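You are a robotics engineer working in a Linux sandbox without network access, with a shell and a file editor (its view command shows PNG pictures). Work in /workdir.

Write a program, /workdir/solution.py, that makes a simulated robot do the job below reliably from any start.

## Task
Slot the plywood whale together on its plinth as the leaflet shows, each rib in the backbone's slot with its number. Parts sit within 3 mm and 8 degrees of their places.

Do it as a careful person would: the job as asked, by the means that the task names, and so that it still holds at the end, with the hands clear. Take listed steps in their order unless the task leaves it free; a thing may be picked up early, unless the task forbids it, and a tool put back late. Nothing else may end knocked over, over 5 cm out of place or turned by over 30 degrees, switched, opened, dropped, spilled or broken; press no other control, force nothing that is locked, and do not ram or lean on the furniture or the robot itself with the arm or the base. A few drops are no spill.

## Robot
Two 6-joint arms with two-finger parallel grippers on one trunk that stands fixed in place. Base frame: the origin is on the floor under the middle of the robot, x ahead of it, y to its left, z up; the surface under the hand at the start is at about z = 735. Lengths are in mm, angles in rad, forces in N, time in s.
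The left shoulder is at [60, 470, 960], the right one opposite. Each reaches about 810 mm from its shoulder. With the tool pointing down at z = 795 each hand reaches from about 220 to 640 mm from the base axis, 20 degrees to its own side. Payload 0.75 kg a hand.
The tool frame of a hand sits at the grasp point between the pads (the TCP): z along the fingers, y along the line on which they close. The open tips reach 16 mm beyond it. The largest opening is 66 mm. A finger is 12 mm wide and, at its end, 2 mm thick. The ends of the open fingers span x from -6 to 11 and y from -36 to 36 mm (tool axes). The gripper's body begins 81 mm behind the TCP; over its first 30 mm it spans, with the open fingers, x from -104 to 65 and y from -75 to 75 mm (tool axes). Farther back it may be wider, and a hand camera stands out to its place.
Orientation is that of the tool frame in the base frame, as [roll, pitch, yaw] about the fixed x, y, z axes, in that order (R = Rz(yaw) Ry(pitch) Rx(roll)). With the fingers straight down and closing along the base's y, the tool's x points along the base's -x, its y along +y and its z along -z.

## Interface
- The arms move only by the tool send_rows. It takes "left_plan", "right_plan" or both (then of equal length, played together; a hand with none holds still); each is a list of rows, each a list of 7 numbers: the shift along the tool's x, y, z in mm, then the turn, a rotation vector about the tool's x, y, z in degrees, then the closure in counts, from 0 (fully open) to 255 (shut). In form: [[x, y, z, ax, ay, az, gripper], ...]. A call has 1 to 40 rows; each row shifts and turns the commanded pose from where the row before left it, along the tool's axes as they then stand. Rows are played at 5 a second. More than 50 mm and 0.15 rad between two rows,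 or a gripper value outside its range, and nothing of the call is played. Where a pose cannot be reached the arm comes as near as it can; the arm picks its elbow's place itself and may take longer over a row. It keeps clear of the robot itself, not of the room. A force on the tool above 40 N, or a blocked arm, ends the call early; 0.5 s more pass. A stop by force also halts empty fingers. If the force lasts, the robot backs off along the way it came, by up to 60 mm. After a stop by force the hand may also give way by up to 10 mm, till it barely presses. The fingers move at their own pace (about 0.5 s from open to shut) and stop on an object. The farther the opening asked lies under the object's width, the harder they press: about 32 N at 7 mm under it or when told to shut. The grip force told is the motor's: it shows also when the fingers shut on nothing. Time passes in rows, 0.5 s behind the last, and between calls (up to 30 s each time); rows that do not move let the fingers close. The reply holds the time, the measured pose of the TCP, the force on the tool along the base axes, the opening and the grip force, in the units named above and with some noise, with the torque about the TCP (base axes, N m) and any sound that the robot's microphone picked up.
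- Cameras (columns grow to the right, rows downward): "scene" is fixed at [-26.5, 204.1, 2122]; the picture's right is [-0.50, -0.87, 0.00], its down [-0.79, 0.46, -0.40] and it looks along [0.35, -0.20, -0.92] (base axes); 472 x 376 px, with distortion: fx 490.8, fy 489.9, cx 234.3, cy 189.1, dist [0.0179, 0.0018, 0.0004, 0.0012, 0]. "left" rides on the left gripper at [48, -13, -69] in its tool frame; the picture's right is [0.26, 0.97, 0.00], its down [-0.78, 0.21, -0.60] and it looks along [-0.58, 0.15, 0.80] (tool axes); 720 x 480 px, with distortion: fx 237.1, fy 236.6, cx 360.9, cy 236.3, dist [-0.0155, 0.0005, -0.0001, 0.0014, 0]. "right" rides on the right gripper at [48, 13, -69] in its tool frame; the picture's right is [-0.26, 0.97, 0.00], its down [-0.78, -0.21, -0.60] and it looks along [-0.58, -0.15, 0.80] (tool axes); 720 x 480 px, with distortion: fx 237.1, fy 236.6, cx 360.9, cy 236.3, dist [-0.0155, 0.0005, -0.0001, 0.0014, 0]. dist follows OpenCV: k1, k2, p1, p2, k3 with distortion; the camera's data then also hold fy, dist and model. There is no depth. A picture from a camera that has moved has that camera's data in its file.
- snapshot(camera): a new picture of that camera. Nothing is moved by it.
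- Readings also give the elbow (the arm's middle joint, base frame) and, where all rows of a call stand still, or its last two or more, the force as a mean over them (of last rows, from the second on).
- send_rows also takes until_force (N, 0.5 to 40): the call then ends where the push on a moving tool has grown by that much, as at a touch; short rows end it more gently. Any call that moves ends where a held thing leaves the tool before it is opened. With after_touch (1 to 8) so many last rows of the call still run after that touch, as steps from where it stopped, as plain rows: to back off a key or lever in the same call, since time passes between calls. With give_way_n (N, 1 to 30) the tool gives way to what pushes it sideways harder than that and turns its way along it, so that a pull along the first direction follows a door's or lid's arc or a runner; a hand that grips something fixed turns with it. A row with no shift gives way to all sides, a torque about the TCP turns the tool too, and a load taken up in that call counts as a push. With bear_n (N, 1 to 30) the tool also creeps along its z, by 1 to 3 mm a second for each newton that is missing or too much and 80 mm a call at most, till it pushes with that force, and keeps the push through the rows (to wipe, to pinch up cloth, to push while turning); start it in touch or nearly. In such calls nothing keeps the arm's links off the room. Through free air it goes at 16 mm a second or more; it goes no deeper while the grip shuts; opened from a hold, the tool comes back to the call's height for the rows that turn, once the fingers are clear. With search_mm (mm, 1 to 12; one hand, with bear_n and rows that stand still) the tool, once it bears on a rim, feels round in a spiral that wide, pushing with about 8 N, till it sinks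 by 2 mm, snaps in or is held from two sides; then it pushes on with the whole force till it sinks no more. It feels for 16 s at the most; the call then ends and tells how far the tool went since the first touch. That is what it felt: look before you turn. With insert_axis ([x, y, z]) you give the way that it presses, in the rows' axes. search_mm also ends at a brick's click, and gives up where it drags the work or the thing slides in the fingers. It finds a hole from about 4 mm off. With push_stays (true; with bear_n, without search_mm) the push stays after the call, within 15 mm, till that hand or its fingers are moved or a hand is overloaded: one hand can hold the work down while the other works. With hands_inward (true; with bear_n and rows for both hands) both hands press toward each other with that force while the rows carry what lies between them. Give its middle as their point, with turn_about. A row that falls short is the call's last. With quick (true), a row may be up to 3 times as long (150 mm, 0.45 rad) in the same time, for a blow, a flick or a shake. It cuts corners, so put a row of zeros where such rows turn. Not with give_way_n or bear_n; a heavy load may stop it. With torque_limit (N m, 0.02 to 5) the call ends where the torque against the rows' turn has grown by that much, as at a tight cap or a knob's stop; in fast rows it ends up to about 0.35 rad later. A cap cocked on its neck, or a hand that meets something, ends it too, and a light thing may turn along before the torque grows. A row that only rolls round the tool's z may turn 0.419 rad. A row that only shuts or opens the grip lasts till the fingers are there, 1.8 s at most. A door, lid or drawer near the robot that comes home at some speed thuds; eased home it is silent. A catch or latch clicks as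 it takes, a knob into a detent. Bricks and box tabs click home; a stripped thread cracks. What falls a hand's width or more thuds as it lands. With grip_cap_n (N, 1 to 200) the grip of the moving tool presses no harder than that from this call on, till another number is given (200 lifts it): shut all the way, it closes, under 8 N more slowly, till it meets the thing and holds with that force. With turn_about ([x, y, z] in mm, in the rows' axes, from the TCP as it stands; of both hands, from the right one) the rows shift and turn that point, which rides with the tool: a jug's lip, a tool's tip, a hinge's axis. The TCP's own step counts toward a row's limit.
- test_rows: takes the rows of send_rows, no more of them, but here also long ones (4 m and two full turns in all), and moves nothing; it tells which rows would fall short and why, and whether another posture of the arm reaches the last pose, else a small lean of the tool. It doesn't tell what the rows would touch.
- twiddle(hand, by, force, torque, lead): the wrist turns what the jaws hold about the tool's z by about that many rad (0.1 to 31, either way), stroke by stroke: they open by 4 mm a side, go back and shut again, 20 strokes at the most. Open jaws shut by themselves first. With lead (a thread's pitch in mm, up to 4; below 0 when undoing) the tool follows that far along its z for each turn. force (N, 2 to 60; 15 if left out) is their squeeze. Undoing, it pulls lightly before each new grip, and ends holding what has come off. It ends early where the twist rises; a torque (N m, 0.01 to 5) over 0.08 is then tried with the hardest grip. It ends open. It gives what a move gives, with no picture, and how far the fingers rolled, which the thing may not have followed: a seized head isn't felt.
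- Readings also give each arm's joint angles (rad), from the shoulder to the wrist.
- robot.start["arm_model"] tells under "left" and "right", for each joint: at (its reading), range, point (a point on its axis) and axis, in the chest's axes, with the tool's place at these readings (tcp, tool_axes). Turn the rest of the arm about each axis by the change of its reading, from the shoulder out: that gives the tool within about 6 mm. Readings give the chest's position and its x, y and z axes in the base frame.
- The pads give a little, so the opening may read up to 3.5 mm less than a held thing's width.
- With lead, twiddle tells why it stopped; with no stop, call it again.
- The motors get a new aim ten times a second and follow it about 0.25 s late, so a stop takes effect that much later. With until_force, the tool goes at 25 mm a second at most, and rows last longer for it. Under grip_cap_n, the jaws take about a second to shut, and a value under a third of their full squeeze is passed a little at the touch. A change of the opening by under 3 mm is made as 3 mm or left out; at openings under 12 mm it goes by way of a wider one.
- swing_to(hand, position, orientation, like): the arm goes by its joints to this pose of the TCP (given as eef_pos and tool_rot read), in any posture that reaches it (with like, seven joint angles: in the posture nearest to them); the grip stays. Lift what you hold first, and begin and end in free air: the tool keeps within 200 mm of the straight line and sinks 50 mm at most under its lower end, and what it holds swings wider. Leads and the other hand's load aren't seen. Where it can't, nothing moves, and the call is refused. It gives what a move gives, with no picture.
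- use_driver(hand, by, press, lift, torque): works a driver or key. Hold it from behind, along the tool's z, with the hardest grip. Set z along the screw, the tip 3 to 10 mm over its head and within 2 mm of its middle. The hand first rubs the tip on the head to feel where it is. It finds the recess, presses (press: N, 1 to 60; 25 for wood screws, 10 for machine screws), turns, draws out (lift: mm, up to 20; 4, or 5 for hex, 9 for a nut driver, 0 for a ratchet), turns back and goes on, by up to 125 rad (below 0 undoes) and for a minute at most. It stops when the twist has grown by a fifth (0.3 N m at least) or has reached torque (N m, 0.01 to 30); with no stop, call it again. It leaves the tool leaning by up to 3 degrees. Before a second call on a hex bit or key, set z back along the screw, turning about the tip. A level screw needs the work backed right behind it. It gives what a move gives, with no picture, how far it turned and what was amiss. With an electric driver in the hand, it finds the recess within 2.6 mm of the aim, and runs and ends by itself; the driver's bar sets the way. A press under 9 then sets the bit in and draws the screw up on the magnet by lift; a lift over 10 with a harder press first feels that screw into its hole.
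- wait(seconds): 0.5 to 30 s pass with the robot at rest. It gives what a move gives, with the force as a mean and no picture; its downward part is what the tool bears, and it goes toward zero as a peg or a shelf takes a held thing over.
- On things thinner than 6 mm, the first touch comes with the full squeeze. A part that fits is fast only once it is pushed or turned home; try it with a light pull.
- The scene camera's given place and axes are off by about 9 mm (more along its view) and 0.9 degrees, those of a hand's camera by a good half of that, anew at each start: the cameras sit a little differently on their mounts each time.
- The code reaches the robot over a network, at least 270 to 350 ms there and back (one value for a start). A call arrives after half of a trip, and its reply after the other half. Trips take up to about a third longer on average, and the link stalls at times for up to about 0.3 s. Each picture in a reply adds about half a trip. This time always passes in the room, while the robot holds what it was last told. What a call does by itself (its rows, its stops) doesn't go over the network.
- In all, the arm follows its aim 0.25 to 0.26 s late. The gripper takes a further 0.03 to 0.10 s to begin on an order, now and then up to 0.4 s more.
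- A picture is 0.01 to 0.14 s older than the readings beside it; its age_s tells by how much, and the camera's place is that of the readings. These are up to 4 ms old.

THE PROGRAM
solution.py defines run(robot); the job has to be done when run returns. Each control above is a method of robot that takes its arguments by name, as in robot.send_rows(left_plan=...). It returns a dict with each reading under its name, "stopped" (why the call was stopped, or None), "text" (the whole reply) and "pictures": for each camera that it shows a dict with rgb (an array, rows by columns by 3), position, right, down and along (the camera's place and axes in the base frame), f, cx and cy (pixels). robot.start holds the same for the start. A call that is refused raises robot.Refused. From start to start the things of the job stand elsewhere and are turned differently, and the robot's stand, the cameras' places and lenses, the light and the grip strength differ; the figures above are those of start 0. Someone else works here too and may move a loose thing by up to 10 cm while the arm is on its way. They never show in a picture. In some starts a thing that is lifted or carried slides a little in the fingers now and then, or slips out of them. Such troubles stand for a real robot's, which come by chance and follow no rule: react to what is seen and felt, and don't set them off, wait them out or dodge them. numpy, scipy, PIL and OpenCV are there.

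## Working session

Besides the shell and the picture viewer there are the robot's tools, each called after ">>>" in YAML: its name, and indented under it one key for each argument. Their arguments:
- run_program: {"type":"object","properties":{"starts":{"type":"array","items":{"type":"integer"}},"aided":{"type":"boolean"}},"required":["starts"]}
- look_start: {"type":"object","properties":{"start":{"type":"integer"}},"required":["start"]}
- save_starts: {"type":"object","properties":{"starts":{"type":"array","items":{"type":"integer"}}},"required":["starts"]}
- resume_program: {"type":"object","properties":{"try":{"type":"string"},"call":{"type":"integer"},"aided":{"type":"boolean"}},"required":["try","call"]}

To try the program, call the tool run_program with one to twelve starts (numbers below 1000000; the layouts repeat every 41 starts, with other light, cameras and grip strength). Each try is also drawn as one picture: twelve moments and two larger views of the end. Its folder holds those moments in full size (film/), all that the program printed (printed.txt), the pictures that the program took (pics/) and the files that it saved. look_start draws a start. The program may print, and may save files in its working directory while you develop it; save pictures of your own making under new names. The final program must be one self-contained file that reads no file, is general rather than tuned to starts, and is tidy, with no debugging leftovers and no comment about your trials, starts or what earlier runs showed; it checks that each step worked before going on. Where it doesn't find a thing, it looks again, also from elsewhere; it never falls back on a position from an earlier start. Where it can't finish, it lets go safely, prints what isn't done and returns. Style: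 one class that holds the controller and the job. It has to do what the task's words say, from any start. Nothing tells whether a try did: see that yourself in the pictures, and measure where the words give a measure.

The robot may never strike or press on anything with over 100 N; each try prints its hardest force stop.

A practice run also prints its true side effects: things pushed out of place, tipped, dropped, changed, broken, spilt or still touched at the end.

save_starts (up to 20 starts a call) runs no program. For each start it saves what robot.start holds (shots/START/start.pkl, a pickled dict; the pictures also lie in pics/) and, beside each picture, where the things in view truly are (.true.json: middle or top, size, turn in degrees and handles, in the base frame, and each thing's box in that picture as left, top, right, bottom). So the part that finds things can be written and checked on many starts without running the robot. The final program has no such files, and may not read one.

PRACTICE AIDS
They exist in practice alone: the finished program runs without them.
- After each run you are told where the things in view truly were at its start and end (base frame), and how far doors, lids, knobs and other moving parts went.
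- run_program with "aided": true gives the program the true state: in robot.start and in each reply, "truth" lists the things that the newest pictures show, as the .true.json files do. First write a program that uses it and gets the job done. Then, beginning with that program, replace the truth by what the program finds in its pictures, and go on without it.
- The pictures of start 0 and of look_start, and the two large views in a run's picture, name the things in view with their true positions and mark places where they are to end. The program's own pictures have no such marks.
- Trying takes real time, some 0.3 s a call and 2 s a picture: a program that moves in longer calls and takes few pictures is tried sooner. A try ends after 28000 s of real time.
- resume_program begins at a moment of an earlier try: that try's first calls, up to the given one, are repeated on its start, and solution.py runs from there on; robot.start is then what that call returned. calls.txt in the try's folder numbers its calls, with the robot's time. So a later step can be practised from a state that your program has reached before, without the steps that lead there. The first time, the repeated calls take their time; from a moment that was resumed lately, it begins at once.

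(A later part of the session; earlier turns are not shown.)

```bash
cd /workdir; cat src/f_job.py
```

```text
    # ------------------------------------------------------------ finding the kit

    @staticmethod
    def play_of(name):
        """How loosely a part sits in a slot."""
        if name == "fluke":
            return spread((1, 0.3, 1), (0.5, 2, 0.5))
        if name == "backbone":
            return spread((1, 0.2, 0.3), (0.7, 0.15, 0.15))
        return spread((0.3, 0.15, 0.2), (0.7, 0.4, 0.25))

    def carriers(self, name):
        """A thing and all that it stands on, down to the table or a hand."""
        parent = self.nodes[name].parent
        return [name] + (self.carriers(parent) if parent in SHAPES else [])

    def held_by(self, hand):
        return [name for name in self.family(hand) if name in SHAPES]

    def allow_for(self, name, size):
        """Allows that a thing has slid in the fingers, in its slot or over the table by about `size` mm."""
        node = self.nodes[name]
        if node.parent in HANDS:
            wobble = min(size, 1) if self.arms[node.parent].grasp.width < 7 else size
            sigma = spread((size, 0.05 * wobble, size), (0.2 * wobble, 2 * size, 0.2 * wobble))
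            self.loosen(name, sigma, inv(node.place) @ PAD)
        elif name in STATIONS:
            self.loosen(name, spread((1, 1, 0), (0, 0, 0.4)) * size)
        elif node.parent is None:
            self.loosen(name, spread(0.5, 1) * size, move(*SHAPES[name].points.mean(0)))
        else:
            self.loosen(name, self.play_of(name) * size / 3)
            if node.parent == SEATS[name][0]:
                self.loosen(name, spread((0, 0, 0.5), (0, 0.4, 0)) * size)

    def look(self, hand, *names):
        """Corrects the estimate by a picture from a hand, and checks that these things are where it has them.

        Where one of them, or what it stands on, or the hand's load is not met as expected, a wider fit is tried.
        Gives the edge samples of the fit.
        """
        keys = list(dict.fromkeys(key for name in (*names, *self.held_by(hand)) for key in self.carriers(name)))
        wanted = list(dict.fromkeys(member for key in keys for member in self.family(key)))
        for name in wanted:
            if self.nodes[name].parent:
                self.loosen(name, spread(0.05, 0.05))

        def share(samples, key):
            own = samples.telling & (samples.names == key)
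            return share_met(samples.hit[own]) if own.sum() > 20 else family_share(samples, key)

        def family_share(samples, key):
            return share_met(samples.hit[samples.telling & np.isin(samples.names, self.family(key))])

        view, before = self.picture(hand), self.remember()
        best = self.register(view, wanted)
        for size in (3, 10):
            doubtful = [key for key in keys if share(best, key) < 0.6]
            if not doubtful:
                break
            kept = self.remember()
            self.recall(before)
            for key in doubtful:
                self.allow_for(key, size)
            again = self.register(view, wanted)
            if sum(max(share(again, key), 0.45) - max(share(best, key), 0.45) for key in keys) > 0.15:
                best = again
            else:
                self.recall(kept)
        say('   shares', *[f'{key.replace(" ", "")}:{share(best, key):.2f}/{(best.names == key).sum()}' for key in keys if share(best, key) < 0.7])
        for key in reversed(keys):
            if max(share(best, key), family_share(best, key)) < 0.28 and key not in self.held_by(hand):
                self.recall(before)
                self.missing.add(key)
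                raise Trouble(f"the {key} is not where it was")
        return best

    def park(self, hand):
        tool = facing((300, SIDE[hand] * 560, 1000), 0)
        if apart(self.where(hand), tool) > 50:
            self.travel(hand, tool)

    def view_from(self, hand, *aim):
        tool = self.viewing_pose(hand, *aim)
        if tool is None:
            raise Trouble(f"the {hand} hand cannot look that far")
        self.park(OTHER[hand])
        self.travel(hand, tool, None if self.held_by(hand) else 66)

    def match(self, view, name):
        """Fits a thing on the table to a view, about its estimate or by its likeness; gives the share met and the fit.

        The backbone on its rest looks much the same one slot farther on, so that is tried as well.
        """
        _, span, angle = STATIONS[name]
        before, fits = self.remember(), []
        places = self.where(name), self.search(view, name, span, np.arange(-angle, angle + 1, 5))[1]
        for place, along in product(places, (0, -24, 24) if name == "rest" else (0,)):
            if apart(self.where(name), place @ move(along)) > 10:
                self.allow_for(name, 15)
            self.observe(name, view.eye, place @ move(along), spread(6, 2.5))
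            fits.append((share_met(self.register(view, self.family(name)).hit), self.remember()))
            self.recall(before)
        say('locate', name, np.round([fit[0] for fit in fits], 2), deg(inv(places[0]) @ places[1]))
        return best_of(fits)

    def match_either_way(self, view, name):
        """Like `match`, but the thing may also stand turned half round."""
        _, span, angle = STATIONS[name]
        before, straight = self.remember(), self.match(view, name)
        self.attach(name, None, self.where(name) @ turn("z", 180), spread((*span, 0), (0, 0, angle)))
        turned = self.match(view, name)
        self.recall(before)
        return best_of([straight, turned])

    def locate(self, name, match, hand=None):
        """Looks down on and around where a thing is expected, till it shows well in the middle of a view."""
        around = iter(((0, 70), (0, -70), (90, 0), (-90, 0), (0, 0)))
        aside = (0, 0)
        for distance, yaw, pitch in ((280, 0, 0), (240, -10, 5), (290, -15, 20), (200, -35, 15), (240, 0, 0)):
            aim = self.where(name) @ move(*aside)
            middle = apply(aim, SHAPES[name].points.mean(0))
            eye = hand or HANDS[int(middle[1] < 0)]
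            self.view_from(eye, middle, distance, yaw, pitch, 60)
            share, memory = match(self.picture(eye), name)
            aside = (0, 0) if share > 0.6 else next(around)
            if share > 0.6:
                self.recall(memory)
            if share > 0.75 and np.linalg.norm((self.where(name) - aim)[:3, 3]) < 40:
                self.missing.discard(name)
                return
        self.missing.add(name)
        raise Trouble(f"the {name} is not to be found")

    def expect(self, *names):
        """Puts things where the search for them begins, their parts in them and the leaflet behind the rest."""
        for name in names:
            guess, span, angle = STATIONS[name]
            place = self.frontal("plinth") @ move(*guess) if guess else move(460, 20, TABLE_TOP) @ turn("z", -90)
            self.attach(name, None, place, spread((*span, 0), (0, 0, angle)))
            for part, (store, spot, _) in STORES.items():
                if store == name:
                    self.attach(part, name, spot, self.play_of(part))
        self.attach("leaflet", None, self.frontal("rest") @ move(0, 28), np.zeros(6))

    def survey(self):
        """Finds the plinth, the racks and the rest of the kit, and by them how the scene camera sits."""
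        for hand in HANDS:
            self.calibrate_fingers(hand)
            self.park(hand)
        view = self.picture("scene")
        self.expect(*STATIONS)
        self.locate("plinth", self.match_either_way)
        self.expect(*[name for name in STATIONS if name != "plinth"])
        self.locate("rest", self.match_either_way)
        self.expect()
        for hand in HANDS:
            self.locate("plinth", self.match_either_way, hand)
            for distance, yaw, pitch in ((170, -30, 20), (130, -60, 15), (130, -90, 30), (130, 0, 30)):
                self.view_from(hand, apply(self.frontal("plinth"), (-SIDE[hand] * 70, 0, 20)), distance, yaw, pitch)
                self.look(hand, "plinth")
            self.locate(hand + " rack", self.match_either_way)
        self.locate("block", self.match_either_way)
        for name in STATIONS:
            score, place = self.search(view, name, 45, [0])
            say('found', name, round(score, 2), deg(inv(self.where(name)) @ place))
            if score > 0.55:
                self.observe(name, view.eye, place, spread(4, 2))

    def survey_again(self):
        """Looks from above whether anything on the table has been moved, and finds it anew if so."""
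        for hand in HANDS:
            self.park(hand)
        view = self.picture("scene")
        names = [name for name in STATIONS if name == "plinth" or len(self.family(name)) > 1]
        for name in names:
            score, place = self.search(view, name, 130, np.arange(-45, 46, 5))
            say('found again', name, round(score, 2), deg(inv(self.where(name)) @ place))
            if score > 0.5 and apart(self.where(name), place) > 15:
                self.attach(name, None, place, spread((100, 100, 0), (0, 0, 20)))
                self.observe(name, view.eye, place, spread(4, 2))
                self.missing.add(name)
            else:
                self.allow_for(name, 3)
        for name in names:
            if name in self.missing:
                self.locate(name, self.match)

    def guesses(self, sightings, slabs, name, spot):
        """Where a part may be, as (trust, parent, place, spread): in its store or its seat, askew there,
        as last estimated, or fallen anyhow near a spot."""
        guesses = [(0, None, move(z=height) @ self.where(name), spread(6, 8)) for height in (0, 18)]
        for parent, place, _ in (STORES[name], SEATS[name]):
            place = self.where(parent) @ place
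            guesses += [(10, parent, place, spread((1, 1, 2), 2))]
            guesses += [(0, None, place @ move(along, 0, 6), spread((7, 1, 4), (3, 7, 1))) for along in (-22, 0, 22)]
            guesses += [(0, None, place @ move(z=11) @ turn("x", lean), spread(4, (8, 4, 3))) for lean in (-20, 20)]
        for place in likely_places(sightings, slabs, name, spot):
            flat = abs(place[2, 1]) > 0.995
            guesses.append((0, None, place, spread((3, 1, 3), (2, 4, 2)) if flat else spread(3, (8, 3, 4))))
        return guesses

    def recognise(self, sightings, name, spot):
        """Takes the guess that fits the sightings of a part best, if any shows well from two sides."""
        slabs, fits = [(SHAPES[slab], self.where(slab)) for slab in STATIONS if slab in CONVEX], [(25, None, None)]
        usual = {GLOSS: 0.4, TEAL: 0.5, SEA: 0.5}.get(LOOKS[name][0], 0.62)
        for trust, parent, place, sigma in self.guesses(sightings, slabs, name, spot):
            place, hits = fit_part(sightings, name, place, sigma)
            covered = coverage(sightings, slabs, name, place[None])[0]
            if sum(seen.sum() > 12 for seen in hits) > 1 and np.concatenate(hits).mean() > usual:
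                fits.append((trust + 100 * covered + (np.concatenate(hits) - usual).sum(), parent, place))
                say('  guess', round(fits[-1][0]), trust, parent, round(covered, 2), *[f'{h.sum()}/{len(h)}' for h in hits], deg(place))
        _, parent, place = best_of(fits)
        self.fits = fits  # dev
        if place is not None:
            alike = [place] if name == "backbone" else [place, place @ turn("z", 180)]
            place = max(alike, key=lambda turned: np.trace(turned[:3, :3].T @ self.where(name)[:3, :3]))
            place = inv(self.where(parent)) @ place if parent else place
            self.attach(name, parent, place, spread(0.7, 1), move(*SHAPES[name].points.mean(0)))
        return place is not None

    def look_round(self, name, spot):
        """Looks down on a spot of the table from three sides; tells whether a part shows there."""
        hand, sightings = HANDS[int(spot[1] < 0)], []
        things = [thing for station in STATIONS for thing in self.family(station) if thing not in self.missing]
        for yaw, pitch in ((0, 10), (-75, 10), (-35, 35)):
            aim = (*spot, TABLE_TOP + 60), 150, yaw, pitch, 30
            if self.viewing_pose(hand, *aim) is not None:
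                self.view_from(hand, *aim)
                view = self.picture(hand)
                self.register(view, things)
                self.dump(view)  # dev
                others = [(shape, place) for other, shape, place in self.bodies(view, []) if other != name]
                sightings.append(sighting(view, self.where(view.eye), others, name))
        return len(sightings) > 1 and self.recognise(sightings, name, spot)

    def find_part(self, name):
        """Looks for a part where it was last, at its store and its seat, and then all over the table."""
        middle, (store, place, _) = move(*SHAPES[name].points.mean(0)), STORES[name]
        spots = [(place @ middle)[:2, 3] for place in (self.where(name), self.where(store) @ place, self.seat(name))]
        spots += sorted(TABLE_SPOTS, key=lambda spot: np.linalg.norm(spot - spots[0]))
        self.allow_for(store, 8)
        for k, spot in enumerate(spots):
            if all(np.linalg.norm(spot - done) > 70 for done in spots[:k]) and self.look_round(name, spot):
                there = (self.where(name) @ middle)[:2, 3]
                if np.linalg.norm(there - spot) < 70 or self.look_round(name, there):
                    self.missing.discard(name)
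                    return
        raise Trouble(f"the {name} is not to be found")

    # ------------------------------------------------------------ handling a part

    def holds(self, hand):
        arm = self.arms[hand]
        return arm.grasp is not None and -max(3, arm.grasp.width / 6) < arm.opening - arm.grasp.width < 3

    def roomy_opening(self, hand, name, grasp, tool):
        """An opening that leaves the fingers about as far from a part as from its neighbours."""
        obstacles = self.obstacles(hand, [name])
        extras = [extra for extra in (18, 14, 11, 8) if extra <= grasp.slack
                  and self.clearance(hand_solids(grasp.width + extra), tool, obstacles) > extra / 3]
        return grasp.width + max(extras, default=min(grasp.slack, 7))

    def grip(self, hand, name, grasp, way):
        """Comes in along `way`, looking, and shuts the fingers on a part; checks that they have it."""
        def goal(back):
            return move(*(-back * way)) @ self.where(name) @ grasp.tool @ PAD

        arm = self.arms[hand]
        arm.way_out = -way
        for back, stride in ((30, 15), (14, 7), (5, 4), (0, 3)):
            self.look(hand, name)
            self.advance(hand, PAD, goal(back), way, stride, back > 10)
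            if (goal(back) - self.where(hand) @ PAD)[:3, 3] @ way > 2.2 + back / 4:
                raise Trouble(f"the fingers do not get to the {name}")
        self.trim(hand, PAD, goal(0), way, 1.2)
        say('   grip miss', deg(inv(goal(0)) @ self.where(hand) @ PAD))
        arm.grasp = grasp
< truncated lines 280-304 >
... = UP

    def pick(self, hand, name, grasp):
        below = self.carriers(name)[1:]
        self.reach_for(hand, name, grasp)
        for thing in below:
            self.allow_for(thing, 0.5)
        self.back_off(hand, 8 + (SEATS[name][2][0] if "plinth" in below else STORES[name][2]), 50)
        self.check_load(hand, name, *below)

    def check_load(self, hand, name, *others):
        if not self.holds(hand):
            raise Trouble(f"the {name} has slipped out of the fingers")
        self.look(hand, *others)
        say('   in hand', deg(inv(PAD) @ self.nodes[name].place @ self.arms[hand].grasp.tool @ PAD))

    def hand_over(self, hand, name, grasp, place):
        """Passes a part to this hand from the other, at a place in the air."""
        giver = OTHER[hand]
        self.park(hand)
        self.travel(giver, place @ inv(self.nodes[name].place))
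        self.check_load(giver, name)
        tool = self.where(name) @ grasp.tool
        self.travel(hand, tool @ move(z=-60), grasp.width + min(grasp.slack, 12))
        self.grip(hand, name, grasp, tool[:3, 2])
        self.arms[hand].way_out, self.arms[giver].way_out = None, -self.where(giver)[:3, 2]
        self.let_go(giver, name)
        self.park(giver)
        self.allow_for(name, 1)
        self.check_load(hand, name)

    def look_across(self, hand, name):
        """Sees from the free hand how a part lies in the other's fingers, whose own camera has it edge-on."""
        other = OTHER[hand]
        tool = self.facing_pose(other, name)
        path = None if tool is None else self.route(other, tool)
        say('   across', round(self.facing_merit), path is not None)
        if path:
            self.check_load(hand, name, SEATS[name][0])
            self.play(other, path, 66, 40, free=True)
            self.allow_for(name, 1.5)
            before = self.nodes[name].place  # dev
            self.look(other, name, SEATS[name][0])
            say('   crossed', deg(inv(PAD) @ self.nodes[name].place @ inv(before) @ PAD))
            self.play(other, path[::-1], None, 40, free=True)

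    def steady(self, name, turned):
        """Sets the free hand's fingertips on the whale's back where a part might tip it."""
        hand, support = self.steadying_hand(name), STEADY[name][0]
        tool = None if self.held_by(hand) else self.steadying_pose(name, turned)
        say('   steadying', tool is not None)
        if tool is not None:
            tips = inv(self.where(support)) @ tool @ PAD
            self.travel(hand, raised(self.arms[hand], tool, 60), 0)
            self.arms[hand].way_out = UP
            for height, stride in ((14, 12), (0, 4)):
                self.look(hand, support)
                self.advance(hand, PAD, move(z=height) @ self.where(support) @ tips, -UP, stride, height > 0)
            say('   steady miss', deg(inv(self.where(support) @ tips) @ self.where(hand) @ PAD))
        return tool is not None

    def touched(self, name):
        """Allows for what a part in the fingers, and the work that it has met, may have given."""
        self.allow_for(name, 0.6)
        self.allow_for("plinth", 0.4)
        if name == "backbone" or SEATS[name][0] == "backbone":
            for member in ("backbone", *LEG_SLOTS):
                if self.nodes[member].parent == "plinth":
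                    self.loosen(member, self.play_of(member))
        if SEATS[name][0] == "backbone":
            self.loosen("backbone", spread(0, (0, 1, 0)), move(np.clip(SEATS[name][1][0, 3], *LEG_SLOTS.values())))

    def lower(self, hand, name, turned):
        """Takes a held part through the mouths of its slots toward its seat; tells whether it is well inside."""
        parent, _, gates = SEATS[name]
        for height in (*[gate + 4 for gate in gates], max(gates[-1] - 7, 1), 1):
            for _ in range(2):
                above = self.where(name)[2, 3] - self.seat(name)[2, 3]
                if above < height + 1.5:
                    break
                free = height > gates[0]
                seat = self.seat(name) if above > gates[-1] - 3 else self.home(name)
                self.advance(hand, self.nodes[name].place, move(z=height) @ seat @ turned, -UP, 6 if free else 3, free)
                if not free:
                    self.touched(name)
                self.check_load(hand, name, parent)
                say('   at', round(height), deg(inv(move(z=height) @ self.seat(name) @ turned) @ self.where(name)),
                    'seat off', (self.seat(name) - self.home(name))[:3, 3])
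            if self.where(name)[2, 3] - self.seat(name)[2, 3] > max(height + 3, gates[-1] - 5.5):
                return False
        return True

    def set_in(self, hand, name, turned):
        """Lowers a part into its seat, anew each time that it catches, and lets go."""
        def goal(height):
            return move(z=height) @ self.seat(name) @ turned

        arm, (parent, spot, gates) = self.arms[hand], SEATS[name]
        self.park(OTHER[hand])
        self.travel(hand, raised(arm, goal(gates[0]) @ inv(self.nodes[name].place), 70))
        if name not in ("backbone", "fluke"):
            self.look_across(hand, name)
        steadied = name in STEADY and self.steady(name, turned)
        for _ in range(2):
            arm.way_out = UP
            self.check_load(hand, name, parent)
            self.advance(hand, self.nodes[name].place, goal(gates[0] + 18), -UP, 14)
            self.check_load(hand, name, parent)
            if self.margin(hand, goal(0) @ inv(self.nodes[name].place)) < -4:
                raise Trouble(f"the {name} has slid too far in the fingers")
            if self.lower(hand, name, turned):
                break
            self.back_off(hand, goal(gates[0] + 8)[2, 3] - self.where(name)[2, 3], 20)
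            self.touched(name)
        else:
            raise Trouble(f"the {name} does not go into its seat")
        self.attach(name, parent, spot @ turned, self.play_of(name) * 2)
        self.let_go(hand, name)
        if steadied:
            self.back_off(OTHER[hand], 5, 55)
        self.loosen(name, spread((0, 0, 2), (0, 1.5, 0)))
        self.look(hand, name)
        say('   placed', deg(inv(spot @ turned) @ self.nodes[name].place), 'backbone', deg(inv(self.seat('backbone')) @ self.where('backbone')))

    def put_down(self, hand):
        """Sets what a hand holds down on the freest place between a rack and the plinth or the backbone's rest."""
        arm, name, solids, obstacles = self.arms[hand], self.held_by(hand)[0], self.load(hand), self.obstacles(hand)
        corners = np.vstack([apply(place, shape.points) for shape, place in solids])
        spots = [between(self.where(side + " rack"), self.where(middle), part)[:2, 3]
                 for side, middle, part in product(HANDS, ("plinth", "rest"), np.arange(0.25, 0.7, 0.05))]
        tools = [facing((*spot, TABLE_TOP + 2), corners[:, 2].max(), yaw) for spot in spots for yaw in (0, -90, 90)]
        tool = max(tools, key=lambda tool: min(self.margin(hand, tool),
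                                               self.clearance(solids, move(z=20) @ tool, obstacles)))
        self.travel(hand, raised(arm, tool, 60))
        arm.way_out = UP
        self.advance(hand, PAD, tool @ PAD, -UP, 8, False)
        self.attach(name, None, self.where(name), spread(5, 10))
        self.missing.add(name)
        self.let_go(hand, name)

    def drag_free(self, name):
        """Slides a part that lies flat out of a tight spot, if it can, with the shut fingertips on its face."""
        found = not self.nodes[name].parent and abs(self.where(name)[2, 1]) > 0.95 and self.dragging(name)
        say('   dragging', found and (found[0], deg(found[1]), found[2]))
        if found:
            hand, tool, shift = found
            tips, way = inv(self.where(name)) @ tool @ PAD, np.r_[shift, 0] / np.linalg.norm(shift)
            self.park(OTHER[hand])
            self.travel(hand, raised(self.arms[hand], tool, 60), 0)
            self.arms[hand].way_out = UP
            for height, stride in ((14, 12), (-5, 4)):
                self.look(hand, name)
                self.advance(hand, PAD, move(z=height) @ self.where(name) @ tips, -UP, stride, height > 0)
            start = self.where(hand)
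            self.advance(hand, PAD, move(*shift, -4) @ start @ PAD, way, 6, False)
            say('   dragged', (self.where(hand) - start)[:3, 3])
            self.attach(name, None, move(*(self.where(hand) - start)[:2, 3]) @ self.where(name), spread(5, 10))
            self.back_off(hand, 10, 50)

    def draw_in_plinth(self):
        """Slides the plinth a little toward the robot, by the name plate that stands in it."""
        name = "name plate"
        place, grasps = self.nodes[name].place, self.grasps[name]
        costs = {hand: self.efforts(hand, name, grasps, self.where(name), 0, 8) for hand in HANDS}
        _, hand, k = min((costs[hand][k] + grasp.cost, hand, k) for hand in HANDS for k, grasp in enumerate(grasps))
        grasps[k].cost += 2
        self.pulls_left -= 1
        self.reach_for(hand, name, grasps[k])
        self.pulls_left = 0
        self.attach(name, "plinth", place, self.play_of(name))
        start, inward = self.where(hand), -self.frontal("plinth")[:3, 1]
        room = (self.where("block") - self.where("plinth"))[:3, 3] @ inward - 102
        for aim in range(5, 65, 5):
            self.steer(hand, PAD, move(*(inward * aim)) @ start @ PAD, inward, False)
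            if (self.where(hand) - start)[:3, 3] @ inward > min(room, 30):
                break
        self.nodes["plinth"].place = move(*(self.where(hand) - start)[:2, 3]) @ self.where("plinth")
        self.allow_for("plinth", 5)
        self.let_go(hand, name)
        self.look(hand, name)

    # ------------------------------------------------------------ the job

    def seated(self, name):
        parent, spot, _ = SEATS[name]
        node = self.nodes[name]
        return name not in self.missing and node.parent == parent and node.place[2, 3] - spot[2, 3] < 2.2

    def bring(self, name):
        """Takes a part from where it is, through one hand or more, into its seat."""
        for hand in HANDS:
            if self.held_by(hand) and name not in self.held_by(hand):
                self.put_down(hand)
        chain, turned = self.plan(name)
        if not chain:
            self.drag_free(name)
            raise Trouble(f"no hand could bring the {name} to its seat from where it lay")
        say('=====', name, [(h, deg(g.tool @ PAD), g.width) for h, g, _ in chain])
        for _, grasp, _ in chain:
            grasp.cost += 2
        if self.nodes[name].parent not in HANDS:
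            self.pick(chain[0][0], name, chain[0][1])
        for hand, grasp, place in chain[1:]:
            self.hand_over(hand, name, grasp, place)
        self.set_in(chain[-1][0], name, turned)

    def install(self, name):
        """Sees to one step; a plinth that stands far off is drawn in while it bears the first part alone."""
        if name in self.missing:
            self.find_part(name)
        if not self.seated(name):
            self.bring(name)
        alone = self.family("plinth")[1:] == [name] and self.seated(name)
        if alone and self.pulls_left and self.where("plinth")[0, 3] > EASY_REACH:
            self.draw_in_plinth()

    def inspect(self):
        """Looks the whale over from both sides; a part whose edges are mostly not met counts as missing."""
        looks = []
        for hand in HANDS:
            for x, y, yaw, pitch in ((60, 0, -20, 30), (170, 0, -50, 30), (110, 50, -90, 10)):
                self.view_from(hand, apply(self.frontal("plinth"), (-SIDE[hand] * x, y, 90)), 130, yaw, pitch)
                looks.append(self.look(hand, "backbone"))
            self.park(hand)
        for name in SEATS:
            say('   pooled', name, round(share_met(np.concatenate([samples.hit[samples.names == name] for samples in looks])), 2), sum((s.names == name).sum() for s in looks))
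            if share_met(np.concatenate([samples.hit[samples.names == name] for samples in looks])) < 0.35:
                self.missing.add(name)
        for name in SEATS:  # dev
            say('   final', name, min((deg(inv(self.home(name) @ turn("z", t)) @ self.where(name)) for t in (0, 180)), key=lambda d: abs(d[3:]).max()))

    def clear_hands(self):
        """Gets the hands out of their work after a step that failed; each keeps what it still holds."""
        for hand, arm in self.arms.items():
            if self.held_by(hand) and not self.holds(hand):
                name = self.held_by(hand)[0]
                fall = apply(self.where(name), SHAPES[name].points)[:, 2].min() - TABLE_TOP
                self.attach(name, None, move(z=-fall) @ self.where(name), spread(5, 10))
                self.missing.add(name)
            if arm.grasp is not None and not self.held_by(hand):
                grasp, arm.grasp = arm.grasp, None
                self.play(hand, [], grasp.width + min(grasp.slack, 8), still=3)
            if arm.way_out is not None:
                self.back_off(hand, 30, 50)

    def undone(self):
        return [name for name in SEATS if name not in self.nodes or not self.seated(name)]

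    def build(self):
        """Takes the steps in their order; after one that fails it clears the hands, looks anew and goes on."""
        attempts, surveyed, failed = Counter(), False, False
        while True:
            name = next(iter(self.undone()), None)
            attempts[name] += 1
            if attempts[name] > MOST_ATTEMPTS + (name == next(iter(SEATS))):
                return
            try:
                if failed:
                    self.clear_hands()
                    if surveyed:
                        self.survey_again()
                failed = False
                if not surveyed:
                    self.survey()
                    surveyed = True
                elif name:
                    self.install(name)
                else:
                    self.inspect()
                    if not self.undone():
                        return
            except SETBACKS as trouble:
                print(f"Trying again: {trouble}")
                failed = True
                if surveyed and name and self.nodes[name].parent not in HANDS:
                    self.missing.add(name)

    def finish(self):
        """Leaves the hands empty and clear, and tells what is not done."""
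        for hand in HANDS:
            try:
                self.clear_hands()
                if self.held_by(hand):
                    self.put_down(hand)
                self.park(hand)
            except SETBACKS as trouble:
                print(f"The {hand} hand is not clear: {trouble}")
        print(f"Not in place: {', '.join(self.undone())}." if self.undone() else "The whale is built.")


def run(robot):
    builder = WhaleBuilder(robot)
    try:
        builder.build()
    finally:
        builder.finish()
```

```bash
cd /workdir; for d in runs/046_start60 runs/046_start56 runs/046_start49 runs/046_start59 runs/046_start125; do echo == $d; grep -E "DROPPED|CASE|FOUND|TROUBLE|GIVEN|dragg" $d/log.txt | grep -v "on purpose" | cut -c1-150 | uniq | head -32; done
```

```text
== runs/046_start60
!! DROPPED name plate [ 376.68 -391.32  810.64] opening 0.0
CASE 'name plate' [33, 34, 35] []
FOUND name plate right rack [ 375. -392.  754.] tilt 1.0
!! DROPPED blue wave [408.56 220.51 824.82] opening 0.0
CASE 'blue wave' [73, 74, 75] [('blue wave', [389.0, 190.0, 738.0], -29.0, 90)]
FOUND blue wave None [385. 185. 740.] tilt 90.0
!! DROPPED rib 6 [511.36 358.58 813.2 ] opening 0.0
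CASE 'rib 6' [219, 220, 221] [('white rib', [484.0, 356.0, 776.0], -76.0, 47)]
!! TROUBLE in find_part Trouble the rib 6 is not to be found
FOUND rib 6 None [484. 355. 776.] tilt 47.0
!! DROPPED rib 7 [ 577.62 -488.33  809.44] opening 0.0
CASE 'rib 7' [311, 312, 313] [('beige rib', [552.0, -478.0, 771.0], -104.0, 54)]
FOUND rib 7 None [ 551. -479.  771.] tilt 54.0
!! DROPPED rib 12 [ 464.81 -177.4   920.87] opening 0.0
CASE 'rib 12' [401, 402, 403] []
!! TROUBLE in find_part Trouble the rib 12 is not to be found
!! GIVEN UP rib 12
== runs/046_start56
!! DROPPED hind leg [ 675.67 -297.58  807.39] opening 0.0
CASE 'hind leg' [83, 84, 85] [('plywood leg', [611.0, -283.0, 754.0], -98.0, 90)]
FOUND hind leg None [ 614. -286.  755.] tilt 90.0
   dragging ('right', array([ 604.82, -284.77,  775.7 ,    0.  ,  160.  ,    0.  ]), array([8., 0.]))
   dragged [9.01 1.93 0.3 ]
!! TROUBLE in install Trouble no hand could bring the hind leg to its seat from where it lay
FOUND hind leg None [ 625. -284.  755.] tilt 91.0
!! DROPPED backbone [573.89  72.81 830.27] opening 0.0
CASE 'backbone' [117, 118, 119] []
FOUND backbone rest [576. 111. 784.] tilt 0.0
!! DROPPED rib 7 [ 614.91 -334.14  812.51] opening 0.0
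CASE 'rib 7' [233, 234, 235] [('beige rib', [614.0, -328.0, 771.0], -98.0, 69)]
FOUND rib 7 None [ 614. -332.  770.] tilt 66.0
!! DROPPED fluke [302.36 -79.53 917.86] opening 0.0
CASE 'fluke' [348, 349, 350] []
FOUND fluke None [331. -73. 738.] tilt 90.0
   dragging ('right', array([334.07, -43.48, 759.45,   0.  , 160.  ,   0.  ]), array([-18.79,   6.84]))
   dragged [-17.09   8.23   0.06]
!! TROUBLE in install Trouble no hand could bring the fluke to its seat from where it lay
FOUND fluke None [314. -64. 739.] tilt 91.0
   dragging ('right', array([318.58, -34.52, 760.25,   0.  , 160.  ,   0.  ]), array([-7.52, -2.74]))
   dragged [-8.38 -3.24  0.29]
!! TROUBLE in install Trouble no hand could bring the fluke to its seat from where it lay
FOUND fluke None [307. -67. 739.] tilt 91.0
!! TROUBLE in grip Trouble the fingers do not get to the fluke
!! GIVEN UP fluke
== runs/046_start49
!! DROPPED name plate [ 332.69 -261.09  827.59] opening 0.0
CASE 'name plate' [32, 33, 34] [('black name plate', [316.0, -134.0, 752.0], 96.0, 180)]
FOUND name plate None [ 327. -129.  739.] tilt 90.0
!! TROUBLE in grip Trouble the name plate is not where it was
FOUND name plate None [ 332. -127.  744.] tilt 89.0
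!! TROUBLE in grip Trouble the fingers have missed the name plate
FOUND name plate None [ 331. -129.  748.] tilt 88.0
!! TROUBLE in grip Trouble the name plate is not where it was
!! GIVEN UP name plate
!! DROPPED teal wave [ 343.97 -331.41  812.51] opening 0.0
CASE 'teal wave' [65, 66, 67] []
FOUND teal wave None [ 320. -333.  754.] tilt 89.0
!! DROPPED blue wave [272.44 430.85 813.4 ] opening 0.0
CASE 'blue wave' [93, 94, 95] []
FOUND blue wave None [248. 432. 755.] tilt 91.0
!! DROPPED backbone [513.67  70.4  828.73] opening 0.0
CASE 'backbone' [147, 148, 149] []
FOUND backbone rest [511. 110. 784.] tilt 0.0
!! DROPPED rib 1 [328.   389.79 812.64] opening 0.0
CASE 'rib 1' [167, 168, 169] []
FOUND rib 1 None [298. 388. 754.] tilt 90.0
== runs/046_start59
!! DROPPED name plate [ 422.2  -138.11  830.43] opening 0.0
CASE 'name plate' [31, 32, 33] []
FOUND name plate None [ 422. -138.  771.] tilt 1.0
!! DROPPED teal wave [ 414.   -356.69  811.23] opening 0.0
CASE 'teal wave' [53, 54, 55] [('teal wave', [391.0, -357.0, 754.0], -106.0, 90)]
FOUND teal wave None [ 389. -353.  755.] tilt 91.0
!! DROPPED blue wave [412.74 260.61 864.52] opening 0.0
CASE 'blue wave' [81, 82, 83] [('blue wave', [415.0, 227.0, 738.0], 2.0, 90)]
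FOUND blue wave None [412. 225. 740.] tilt 90.0
   dragging ('left', array([ 369.93,  223.07,  759.45, -116.4 , -116.4 ,   20.53]), array([-1.39, -7.88]))
   dragged [ 1.68 -8.57  0.23]
!! TROUBLE in install Trouble no hand could bring the blue wave to its seat from where it lay
FOUND blue wave None [415. 215. 738.] tilt 90.0
!! DROPPED front leg [600.87 356.78 811.59] opening 0.0
CASE 'front leg' [121, 122, 123] [('plywood leg', [542.0, 348.0, 754.0], -89.0, 90)]
FOUND front leg None [540. 353. 755.] tilt 89.0
   dragging None
!! TROUBLE in install Trouble no hand could bring the front leg to its seat from where it lay
FOUND front leg None [539. 353. 754.] tilt 90.0
   dragging None
!! TROUBLE in install Trouble no hand could bring the front leg to its seat from where it lay
FOUND front leg None [540. 353. 754.] tilt 90.0
   dragging None
!! TROUBLE in install Trouble no hand could bring the front leg to its seat from where it lay
FOUND front leg None [539. 353. 755.] tilt 90.0
   dragging None
!! TROUBLE in install Trouble no hand could bring the front leg to its seat from where it lay
FOUND front leg None [540. 353. 755.] tilt 90.0
   dragging None
!! TROUBLE in install Trouble no hand could bring the front leg to its seat from where it lay
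== runs/046_start125
!! DROPPED name plate [ 424.33 -192.1   829.57] opening 0.0
CASE 'name plate' [31, 32, 33] [('black name plate', [407.0, -195.0, 758.0], -88.0, 90)]
FOUND name plate None [ 412. -191.  758.] tilt 90.0
!! DROPPED teal wave [ 382.86 -425.8   812.31] opening 0.0
CASE 'teal wave' [59, 60, 61] [('teal wave', [360.0, -434.0, 754.0], -77.0, 90)]
FOUND teal wave None [ 361. -431.  755.] tilt 89.0
!! DROPPED blue wave [298.54 403.87 813.97] opening 0.0
CASE 'blue wave' [94, 95, 96] [('blue wave', [280.0, 407.0, 754.0], -105.0, 90)]
FOUND blue wave None [274. 412. 756.] tilt 92.0
!! DROPPED hind leg [ 522.74 -155.27  868.38] opening 0.0
CASE 'hind leg' [135, 136, 137] [('plywood leg', [479.0, -102.0, 772.0], 61.0, 108)]
!! TROUBLE in find_part Trouble the hind leg is not to be found
!! TROUBLE in travel Trouble the left hand finds no free way
```

```bash
cd /workdir; cat src/c_vision.py | sed -n '215,433p'; cat cv.py | head -40
```

```text
    return best_of(results)[1]


def refine(view, bodies, wanted, slopes, state, reach):
    """One round of laying the wanted bodies' edges on the picture's, looking at most `reach` px aside.

    slopes[k] tells how body k twists with each of the unknowns, which now stand at `state`.
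    """
    samples = edge_samples(view, bodies, wanted, 4 if reach < 8 else 6)
    samples.state, samples.info, samples.reach = state, np.eye(len(state)), 3
    samples.hit = samples.telling = np.zeros(0, bool)
    if not len(samples.spot):
        return samples
    jacobian = np.zeros((len(samples.spot), len(state)))
    for k in wanted:
        jacobian[samples.body == k] = sensitivity(view, samples, bodies[k][1])[samples.body == k] @ slopes[k]
    reach = samples.reach = int(min(reach, 5 + 3.5 * np.percentile(np.linalg.norm(jacobian, axis=1), 90)))
    offset, score = edge_candidates(view, samples, reach, 4 + reach // 12)
    if reach >= 8:
        samples.state = best_start(jacobian, offset, score, state, reach)
    else:
        widths = (2.5, 2, 1.5, 1.2, 1, 1, 0.8, 0.8) if reach > 3 else (1.2, 1, 0.8, 0.7, 0.6, 0.6)
        samples.state, samples.info = settle(jacobian, offset, score, state, widths)
    samples.shift = jacobian @ (samples.state - state)
    samples.hit = support(offset, score, samples.shift, 1.0) > 0.12
    samples.telling = samples.hit | ~in_deep_shade(view, samples)
    return samples


def in_deep_shade(view, samples):
    """Which samples have a light material beside them that shows next to black."""
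    aside = samples.shift[:, None] + (-2.5, 2.5)
    colours = colours_at(view, samples.pixel[:, None] + samples.normal[:, None] * aside[..., None])
    return ((colours.sum(2) < 75) & (PALETTE[samples.sides].sum(2) > 200) & (samples.sides != UNKNOWN)).any(1)


def share_met(hits):
    """What share of the edge samples was met; a few alone tell little either way."""
    return (hits.sum() + 4) / (len(hits) + 6)


def flattened(view, plane, half, cell):
    """The picture as it lies on a plane (given in the camera's frame), and where the plane is in it."""
    x, y = np.meshgrid(*[np.arange(-n, n + 1) * cell for n in half])
    points = apply(plane, np.dstack([x, y, 0 * x]))
    pixels = project(view, points)
    return colours_at(view, pixels), (points[..., 2] > NEAR) & (pixels > 0).all(2) & (pixels < view.size - 1).all(2)


def template(eye, bodies, plane, half, cell):
    """How bodies on the table would look from the eye, flattened on a plane (all in the base frame)."""
    along = plane[:3, 3] - eye
    distance = np.linalg.norm(along)
    aim = pose(eye, Rotation.align_vectors([along], [(0, 0, 1)])[0].as_matrix())
    size = int(2.6 * np.hypot(*half))
    view = Record(size=np.array([size, size]), focal=np.full(2, distance / cell), centre=np.full(2, size / 2),
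                  dist=np.zeros(5), pose=aim)
    drawn = render(view, [(shape, inv(aim) @ place) for shape, place in bodies])
    colours = PALETTE[np.where(drawn.materials == UNKNOWN, TABLE, drawn.materials)]
    view.rgb = cv2.GaussianBlur(colours[drawn.face_at].astype("f4"), (0, 0), 0.9)
    return flattened(view, inv(aim) @ plane, half, cell)[0]


def vivid(picture):
    """A picture in which hue counts for more than brightness."""
    roots = np.sqrt(picture)
    return 4 * roots - 3 * roots.mean(2, keepdims=True)


def best_match(view, eye, bodies, middle, span, angles, cell):
    """Slides and turns the bodies over the table about `middle`; gives the best likeness and move."""
    points = np.vstack([apply(inv(middle) @ place, shape.points) for shape, place in bodies])
    half = ((abs(points[:, :2]).max(0) + 12) / cell).astype(int)
    model = vivid(template(eye[:3, 3], bodies, middle, half, cell))
    slide = np.divide(span, cell).astype(int)
    best = (-1.0, np.eye(4))
    for angle in angles:
        plane = middle @ turn("z", angle)
        picture, inside = flattened(view, inv(eye) @ plane, half + slide, cell)
        picture[~inside] = PALETTE[TABLE]
        scores = cv2.matchTemplate(vivid(picture) + grain(picture.shape), model, cv2.TM_CCOEFF_NORMED)
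        _, score, _, at = cv2.minMaxLoc(scores)
        if score > best[0]:
            best = (score, plane @ move(*(np.array(at) - slide) * cell) @ inv(middle))
    return best


def grain(shape):
    """A little noise, so that a blank stretch of table is like nothing."""
    return np.random.default_rng(0).normal(0, 0.35, shape).astype("f4")


# ---------------------------------------------------------------- seeking a part that has fallen


def votes_for(material, picture, shown):
    """How far each pixel speaks for (1) or against (-1) a material, where the known things show another.

    For the black name plate its white letters speak.
    """
    cast = np.median(picture[np.isin(shown, (UNKNOWN, GREY))], 0) / PALETTE[GREY]
    picture = cv2.GaussianBlur(picture * (cast.mean() / cast).astype("f4"), (0, 0), 0.7)
    if material == GLOSS:
        ground, alike = cv2.morphologyEx(picture, cv2.MORPH_OPEN, np.ones((9, 9))), (BURNT, INK)
        strokes = np.clip((picture - ground).min(2) / (25 + 0.4 * ground.mean(2)), 0, 1)
        like = np.clip(cv2.blur(strokes, (5, 5)) * 2.5, 0, 1) * np.exp(-(tint(ground) ** 2).sum(2) / 0.2)
    elif material in (PLY, WHITE):
        usual = [np.median(picture[shown == k], 0) if k in (GREY, CHERRY) and k in shown else colour
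                 for k, colour in enumerate(PALETTE)]
        ground, alike = np.array(usual)[np.where(shown == UNKNOWN, TABLE, shown)], (material, INK)
        brighter = np.maximum(np.log((picture.sum(2) + 20) / (ground.sum(2) + 20)), 0)
        novelty = 1 - np.exp(-((tint(picture) - tint(ground)) ** 2).sum(2) / 0.02 - brighter ** 2 / 0.1)
        like = novelty * likeness(picture, np.full(shown.shape, material), 1.0)
    else:
        hue, alike = tint(PALETTE[material]), (TEAL,) if material == TEAL else (SEA, BLUE, SKY)
        along, across = np.moveaxis(tint(picture) @ np.c_[hue, hue[::-1] * (1, -1)] / np.linalg.norm(hue), 2, 0)
        like = np.clip(along / 0.2, 0, 1) * np.exp(-(across / (0.1 + 0.4 * abs(along))) ** 2)
    blind = cv2.dilate(np.isin(shown, (HIDDEN, *alike)).astype("u1"), np.ones((5, 5)))
    return np.pad((np.minimum(3 * like - 1, 1) * (1 - blind))[1:-1, 1:-1], 1)


def sighting(view, eye, bodies, name):
    """A view, with the known bodies in it, as evidence of where a part is."""
    bodies = [(shape, inv(eye) @ place) for shape, place in bodies]
    drawn, picture = render(view, bodies), colours_at(view, np.dstack(np.meshgrid(*map(range, view.size))))
    return Record(**{**vars(view), "pose": eye, "bodies": bodies}, nearness=drawn.nearness,
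                  votes=votes_for(LOOKS[name][0], picture, drawn.materials[drawn.face_at]))


@lru_cache
def telltale(name):
    """Points all over what shows best of a part, and points round that."""
    outline = np.array(LETTERING if name == "name plate" else OUTLINES[name], "f4")
    points = np.random.default_rng(0).uniform(outline.min(0) - 8, outline.max(0) + 8, (1500, 2))
    depth = np.array([cv2.pointPolygonTest(outline, point, True) for point in points])
    points = np.insert(points, 1, 0, axis=1)
    return points[depth > 0.5][:120], points[abs(depth + 4.5) < 2.5][:80]


def coverage(sightings, slabs, name, places):
    """How well a part, at each of many places, covers what speaks for it and rests, best flat, on table or slab."""
    if len(places) > 3000:
        return np.concatenate([coverage(sightings, slabs, name, some) for some in np.array_split(places, 10)])
    face, ring = telltale(name)
    points, total, weight = apply_each(places, np.vstack([face, ring])), 0, 0.2 * len(sightings)
    for view in sightings:
        local, rays = apply(inv(view.pose), points), points[:, 0] - view.pose[:3, 3]
        columns, rows = np.moveaxis(np.clip(project(view, local) + 0.5, 0, view.size - 1).astype(int), -1, 0)
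        votes = view.votes[rows, columns] * (view.nearness[rows, columns] * (local[..., 2] - 4) < 1)
        frontal = abs((rays * places[:, :3, 1]).sum(1)) / np.linalg.norm(rays, axis=1)
        total += frontal * (votes[:, :len(face)].mean(1) - np.maximum(votes[:, len(face):], 0).mean(1))
        weight += frontal
    corners, tilt = apply_each(places, SHAPES[name].points), np.hypot(places[:, 0, 1], places[:, 1, 1])
    gaps = [(abs(apply(inv(place), corners)) - shape.points.max(0)).max(2) for shape, place in slabs]
    lift = np.min([corners[..., 2] - TABLE_TOP, *np.maximum(gaps, -3)], (0, 2))
    return total / weight - abs(lift) / 50 + np.maximum(0.12 - tilt / 3, 0)


def scatter(view, name, spot, rng, count=8000):
    """Random places of a part, lying, standing or leaning near a spot, on pixels that speak for it."""
    pixels, eye = np.argwhere(view.votes > 0.3)[:, ::-1], view.pose[:3, 3]
    rays = np.c_[(pixels - view.centre) / view.focal, np.ones(len(pixels))] @ view.pose[:3, :3].T
    rays /= np.minimum(rays[:, 2:], -0.01)
    odds = np.exp(-(((eye + rays * (TABLE_TOP + 25 - eye[2]))[:, :2] - spot) ** 2).sum(1) / 130 ** 2)
    if odds.sum() < 1:
        return np.zeros((0, 4, 4))
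    angles = np.c_[rng.normal(0, 1, (count, 2)) * rng.choice((0, 15, 90), (count, 1)), rng.uniform(0, 360, count)]
    angles[:, 1] += rng.choice((-90, 0, 90), count)
    turns = Rotation.from_euler("yxz", angles, degrees=True)
    offsets = turns.apply(rng.choice(telltale(name)[0], count))
    heights = TABLE_TOP + rng.choice((0, 18), count) - (turns.as_matrix()[:, 2] @ SHAPES[name].points.T).min(1)
    rays = rng.choice(rays, count, p=odds / odds.sum())
    return poses(eye + rays * (heights + offsets[:, 2] - eye[2])[:, None] - offsets, turns)


def likely_places(sightings, slabs, name, spot):
    """A few places near a spot that cover the sightings well, found by climbing from many random ones."""
    def ranked(places, crowding):
        """The places from the best down; each one loses for the better ones close by."""
        middles, crowd = (places @ middle)[:, :2, 3], Counter()
        merits = coverage(sightings, slabs, name, places) - ((middles - spot) ** 2).sum(1) / 500 ** 2
        for k in np.argsort(-merits):
            crowd[tuple(middles[k] // 70)] += crowding
            merits[k] -= crowd[tuple(middles[k] // 70)]
        return places[np.argsort(-merits)]

    rng, middle, found = np.random.default_rng(0), move(*telltale(name)[0].mean(0)), []
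    levers = np.array([20, *[np.linalg.norm(np.ptp(telltale(name)[0], axis=0)) / 2] * 2])
    places = np.concatenate([scatter(view, name, spot, rng) for view in sightings])
    for chains, size in zip(np.geomspace(250, 50, 24).astype(int), np.geomspace(8, 0.7, 24)):
        count = 2500 // chains
        places = np.repeat(ranked(places, 1 / chains)[:chains], count, 0)
        steps = rng.normal(0, size, (len(places), 6)) * (rng.random((len(places), 6)) < 0.5)
        steps[::count] = 0
        places = places @ middle @ poses(steps[:, :3], Rotation.from_rotvec(steps[:, 3:] / levers)) @ inv(middle)
        best = coverage(sightings, slabs, name, places).reshape(-1, count).argmax(1)
        places = places[best + np.arange(0, len(places), count)]
    for place in ranked(places, 0.02):
        if all(apart(other, place @ turn("z", half)) > 30 for other in found for half in (0, 180)):
            found.append(place)
    return found[:10]


def fit_part(sightings, name, place, sigma):
    """Lays a part's edges on those in all sightings at once; gives its place, and which samples each one met."""
    root, state = adjoint(move(*SHAPES[name].points.mean(0))) * sigma, np.zeros(6)
    for reach in (24, 10, 4, 3):
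        found = []
        for view in sightings:
            samples = edge_samples(view, [(SHAPES[name], inv(view.pose) @ place), *view.bodies], [0], 4)
            if len(samples.spot):
                found.append((sensitivity(view, samples, inv(view.pose) @ place) @ root,
                              *edge_candidates(view, samples, reach)))
        if not found:
            return place, []
        steps = [np.concatenate(column) for column in zip(*found)]
        change = (best_start(*steps, state, reach) if reach > 8 else settle(*steps, state, (2, 1.4, 1, 1))[0]) - state
        place, state = place @ twist(root @ change), state + change
    return place, [support(offset, score, jacobian @ change, 1.0) > 0.12 for jacobian, offset, score in found]
"""python cv.py K...: the three views of drop cases, cropped"""
import os; from vw import *; from cases import cases
C=cases(); ims=[]
for k in map(int,sys.argv[1:]):
    run,name,ns,tr=C[k]
    for n in (ns*3)[:int(os.environ.get("N",3))]:
        v=LV(run,n); im=show(v,.6); im=np.ascontiguousarray(im[60:420,110:610]); cv2.putText(im,f'{k} {name} {n}',(6,22),0,.7,(0,255,0),2); ims.append(im)
save('w',tile(ims,4 if os.environ.get("N")=="2" else 3))
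```

```bash
cd /workdir; cat cases.py sk.py skv.py; grep -n "LOOKS" -A12 src/b_model.py | head -50
```

```text
import re,glob,ast
def cases(pat='045'):
    out=[]
    for f in sorted(glob.glob(f'runs/{pat}_*/log.txt')):
        run=f.split('/')[1]
        for l in open(f):
            if l.startswith('CASE'):
                m=re.match(r"CASE '(.*?)' (\[.*?\]) (.*)",l); out.append((run,m[1],ast.literal_eval(m[2]),ast.literal_eval(m[3])))
    return out
if __name__=='__main__':
    for k,c in enumerate(cases()): print(k,*c)
import os,time,io,contextlib; from rc import *; from cases import cases
C=cases(os.environ.get('RUN','045')); NV=int(os.environ.get('NV',3))
def setup(k):
    run,name,ns,tr=C[k]; vs=[]
    b,v=restore(run,ns[-1]); b.missing={name}
    for m,nd in b.nodes.items():
        if m in SHAPES: nd.place=inv(v.where[nd.parent])@v.where[m] if nd.parent else v.where[m]
    for n in ns[:NV]:
        v=LV(run,n); eye=v.where[v.eye]
        bodies=[(SHAPES[m],p) for m,p in v.where.items() if m in SHAPES and m not in (name,'leaflet')]
        for h in HANDS: bodies+=[(s,v.where[h]@p) for s,p in (jaws(v.opening[h],"mask") if h in v.eye else hand_solids(v.opening[h],'mask'))]
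        vs.append(sighting(v,eye,bodies,name))
    return b,vs,name,tr
def crop(v,name,p,label):
    im=(255*(colours_at(v,np.dstack(np.meshgrid(*map(range,v.size))))/255)**.6).astype('u1')
    q=inv(v.pose)@p; o=np.insert(np.array(OUTLINES[name],float),1,-3*np.sign(q[:3,3]@q[:3,1]),axis=1); px=project(v,apply(q,o)); c=px.mean(0)
    cv2.polylines(im,[(px*16).astype('i4')],True,(255,0,0),1,cv2.LINE_AA,4)
    x,y=np.clip(c-(120,90),0,(480,300)).astype(int); im=np.ascontiguousarray(im[y:y+180,x:x+240][::-1,::-1]); cv2.putText(im,label,(4,14),0,.45,(0,255,0),1); return im
if __name__=='__main__':
  for k in map(int,sys.argv[2:]) if sys.argv[2:] else range(int(sys.argv[1]),len(C),2):
    t=time.time(); b,vs,name,tr=setup(k); mid=SHAPES[name].points.mean(0); spot=apply(vs[0].where[name],mid)[:2]
    with contextlib.redirect_stdout(sys.stdout if sys.argv[2:] else io.StringIO()): ok=b.recognise(vs,name,spot)
    p=b.where(name); F=sorted(b.fits[1:],key=lambda f:-f[0])
    other=next((f[0] for f in F if min(apart(f[2]@turn('z',h),F[0][2]) for h in (0,180))>25),-99)
    print(k,name,ok,b.nodes[name].parent,round(F[0][0]) if F else '',round(other),apply(p,mid).round(),np.degrees(np.arccos(p[2,2])).round(),[(x[1],x[3]) for x in tr][-1:],round(time.time()-t),'s')
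    pickle.dump((p,b.nodes[name].parent,[crop(v,name,p,f'{k} {name} {ok}') for v in vs]),open(f'/tmp/sk{k}.pkl','wb'))
from dev import *
V=[int(c) for c in sys.argv[1]]; ks=sys.argv[2:] or range(39)
save('w',tile([(pickle.load(open(f'/tmp/sk{k}.pkl','rb'))[2]*3)[v] for k in ks for v in V],6 if len(V)==3 else 8))
77:LOOKS = {"name plate": (GLOSS, GLOSS), "teal wave": (TEAL, TEAL), "blue wave": (SEA, SEA), "front leg": (PLY,),
78-         "hind leg": (PLY,), "backbone": (PLY, BURNT, [(EYE, INK)]), "spout": (WHITE,),
79-         "fluke": (SKY, BURNT, [mouth(0, 0, 7.8, 15.8)]),
80-         **{f"rib {k + 1}": ((PLY, BLUE, WHITE)[k % 3],) for k in range(12)}}
81-RACKS = {"left rack": {"blue wave": (0, -135), "rib 1": (46, -81), "spout": (-46, -81), "rib 2": (46, -27),
82-                       "rib 6": (-46, -27), "rib 3": (0, 27), "rib 4": (46, 81), "rib 5": (-46, 81),
83-                       "front leg": (0, 135)},
84-         "right rack": {"name plate": (0, -135), "teal wave": (0, -81), "rib 10": (46, -27), "rib 12": (-46, -27),
85-                        "rib 11": (46, 27), "rib 9": (-46, 27), "rib 7": (46, 81), "rib 8": (-46, 81),
86-                        "hind leg": (0, 135)}}
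87-RACK_DEPTH = 12.5
88-BRACKET = mirrored([(21.9, 5.5), (21.9, 19.2), (12.2, 35.3)])
89-
--
107:SHAPES = {name: plate(outline, *LOOKS[name]) for name, outline in OUTLINES.items()}
108-SHAPES.update({rack: slab(box(-92, 92, -158, 158, 8), 0, 16.3, GREY, GREY,
109-                          [rack_mouth(name, x, y) for name, (x, y) in slots.items()])
110-               for rack, slots in RACKS.items()})
111-SHAPES["plinth"] = slab(box(-165, 165, -63, 63, 14), 0, 20, CHERRY, BURNT,
112-                        [mouth(-78, 46.9, 102.5, 8.55), mouth(78, 46.9, 102.5, 8.55), mouth(60, -50, 72.5, 8.6),
113-                         *[mouth(x, 0, 8.6, 46.5) for x in LEG_SLOTS.values()]])
114-SHAPES["rest"] = joined(slab(box(-158.2, 42.2, -24.2, 24.2, 5.4), 0, 5.5, PLY, BURNT),
115-                        *[slab(BRACKET, -5.9, 5.9, PLY, BURNT, (), move(x) @ ACROSS @ UPRIGHT) for x in (-124, 8)])
116-SHAPES["block"] = block(-32, 32, -11, 11, 0, 17.6)
117-SHAPES["leaflet"] = slab(box(-280, 280, 0, 304), -100, 0, HIDDEN, HIDDEN, (), turn("x", 60))
118-SHAPES["trunk"] = block(-200, 178, -600, 600, -300, -130)
119-CONVEX = ("plinth", "left rack", "right rack", "leaflet", "trunk")
```

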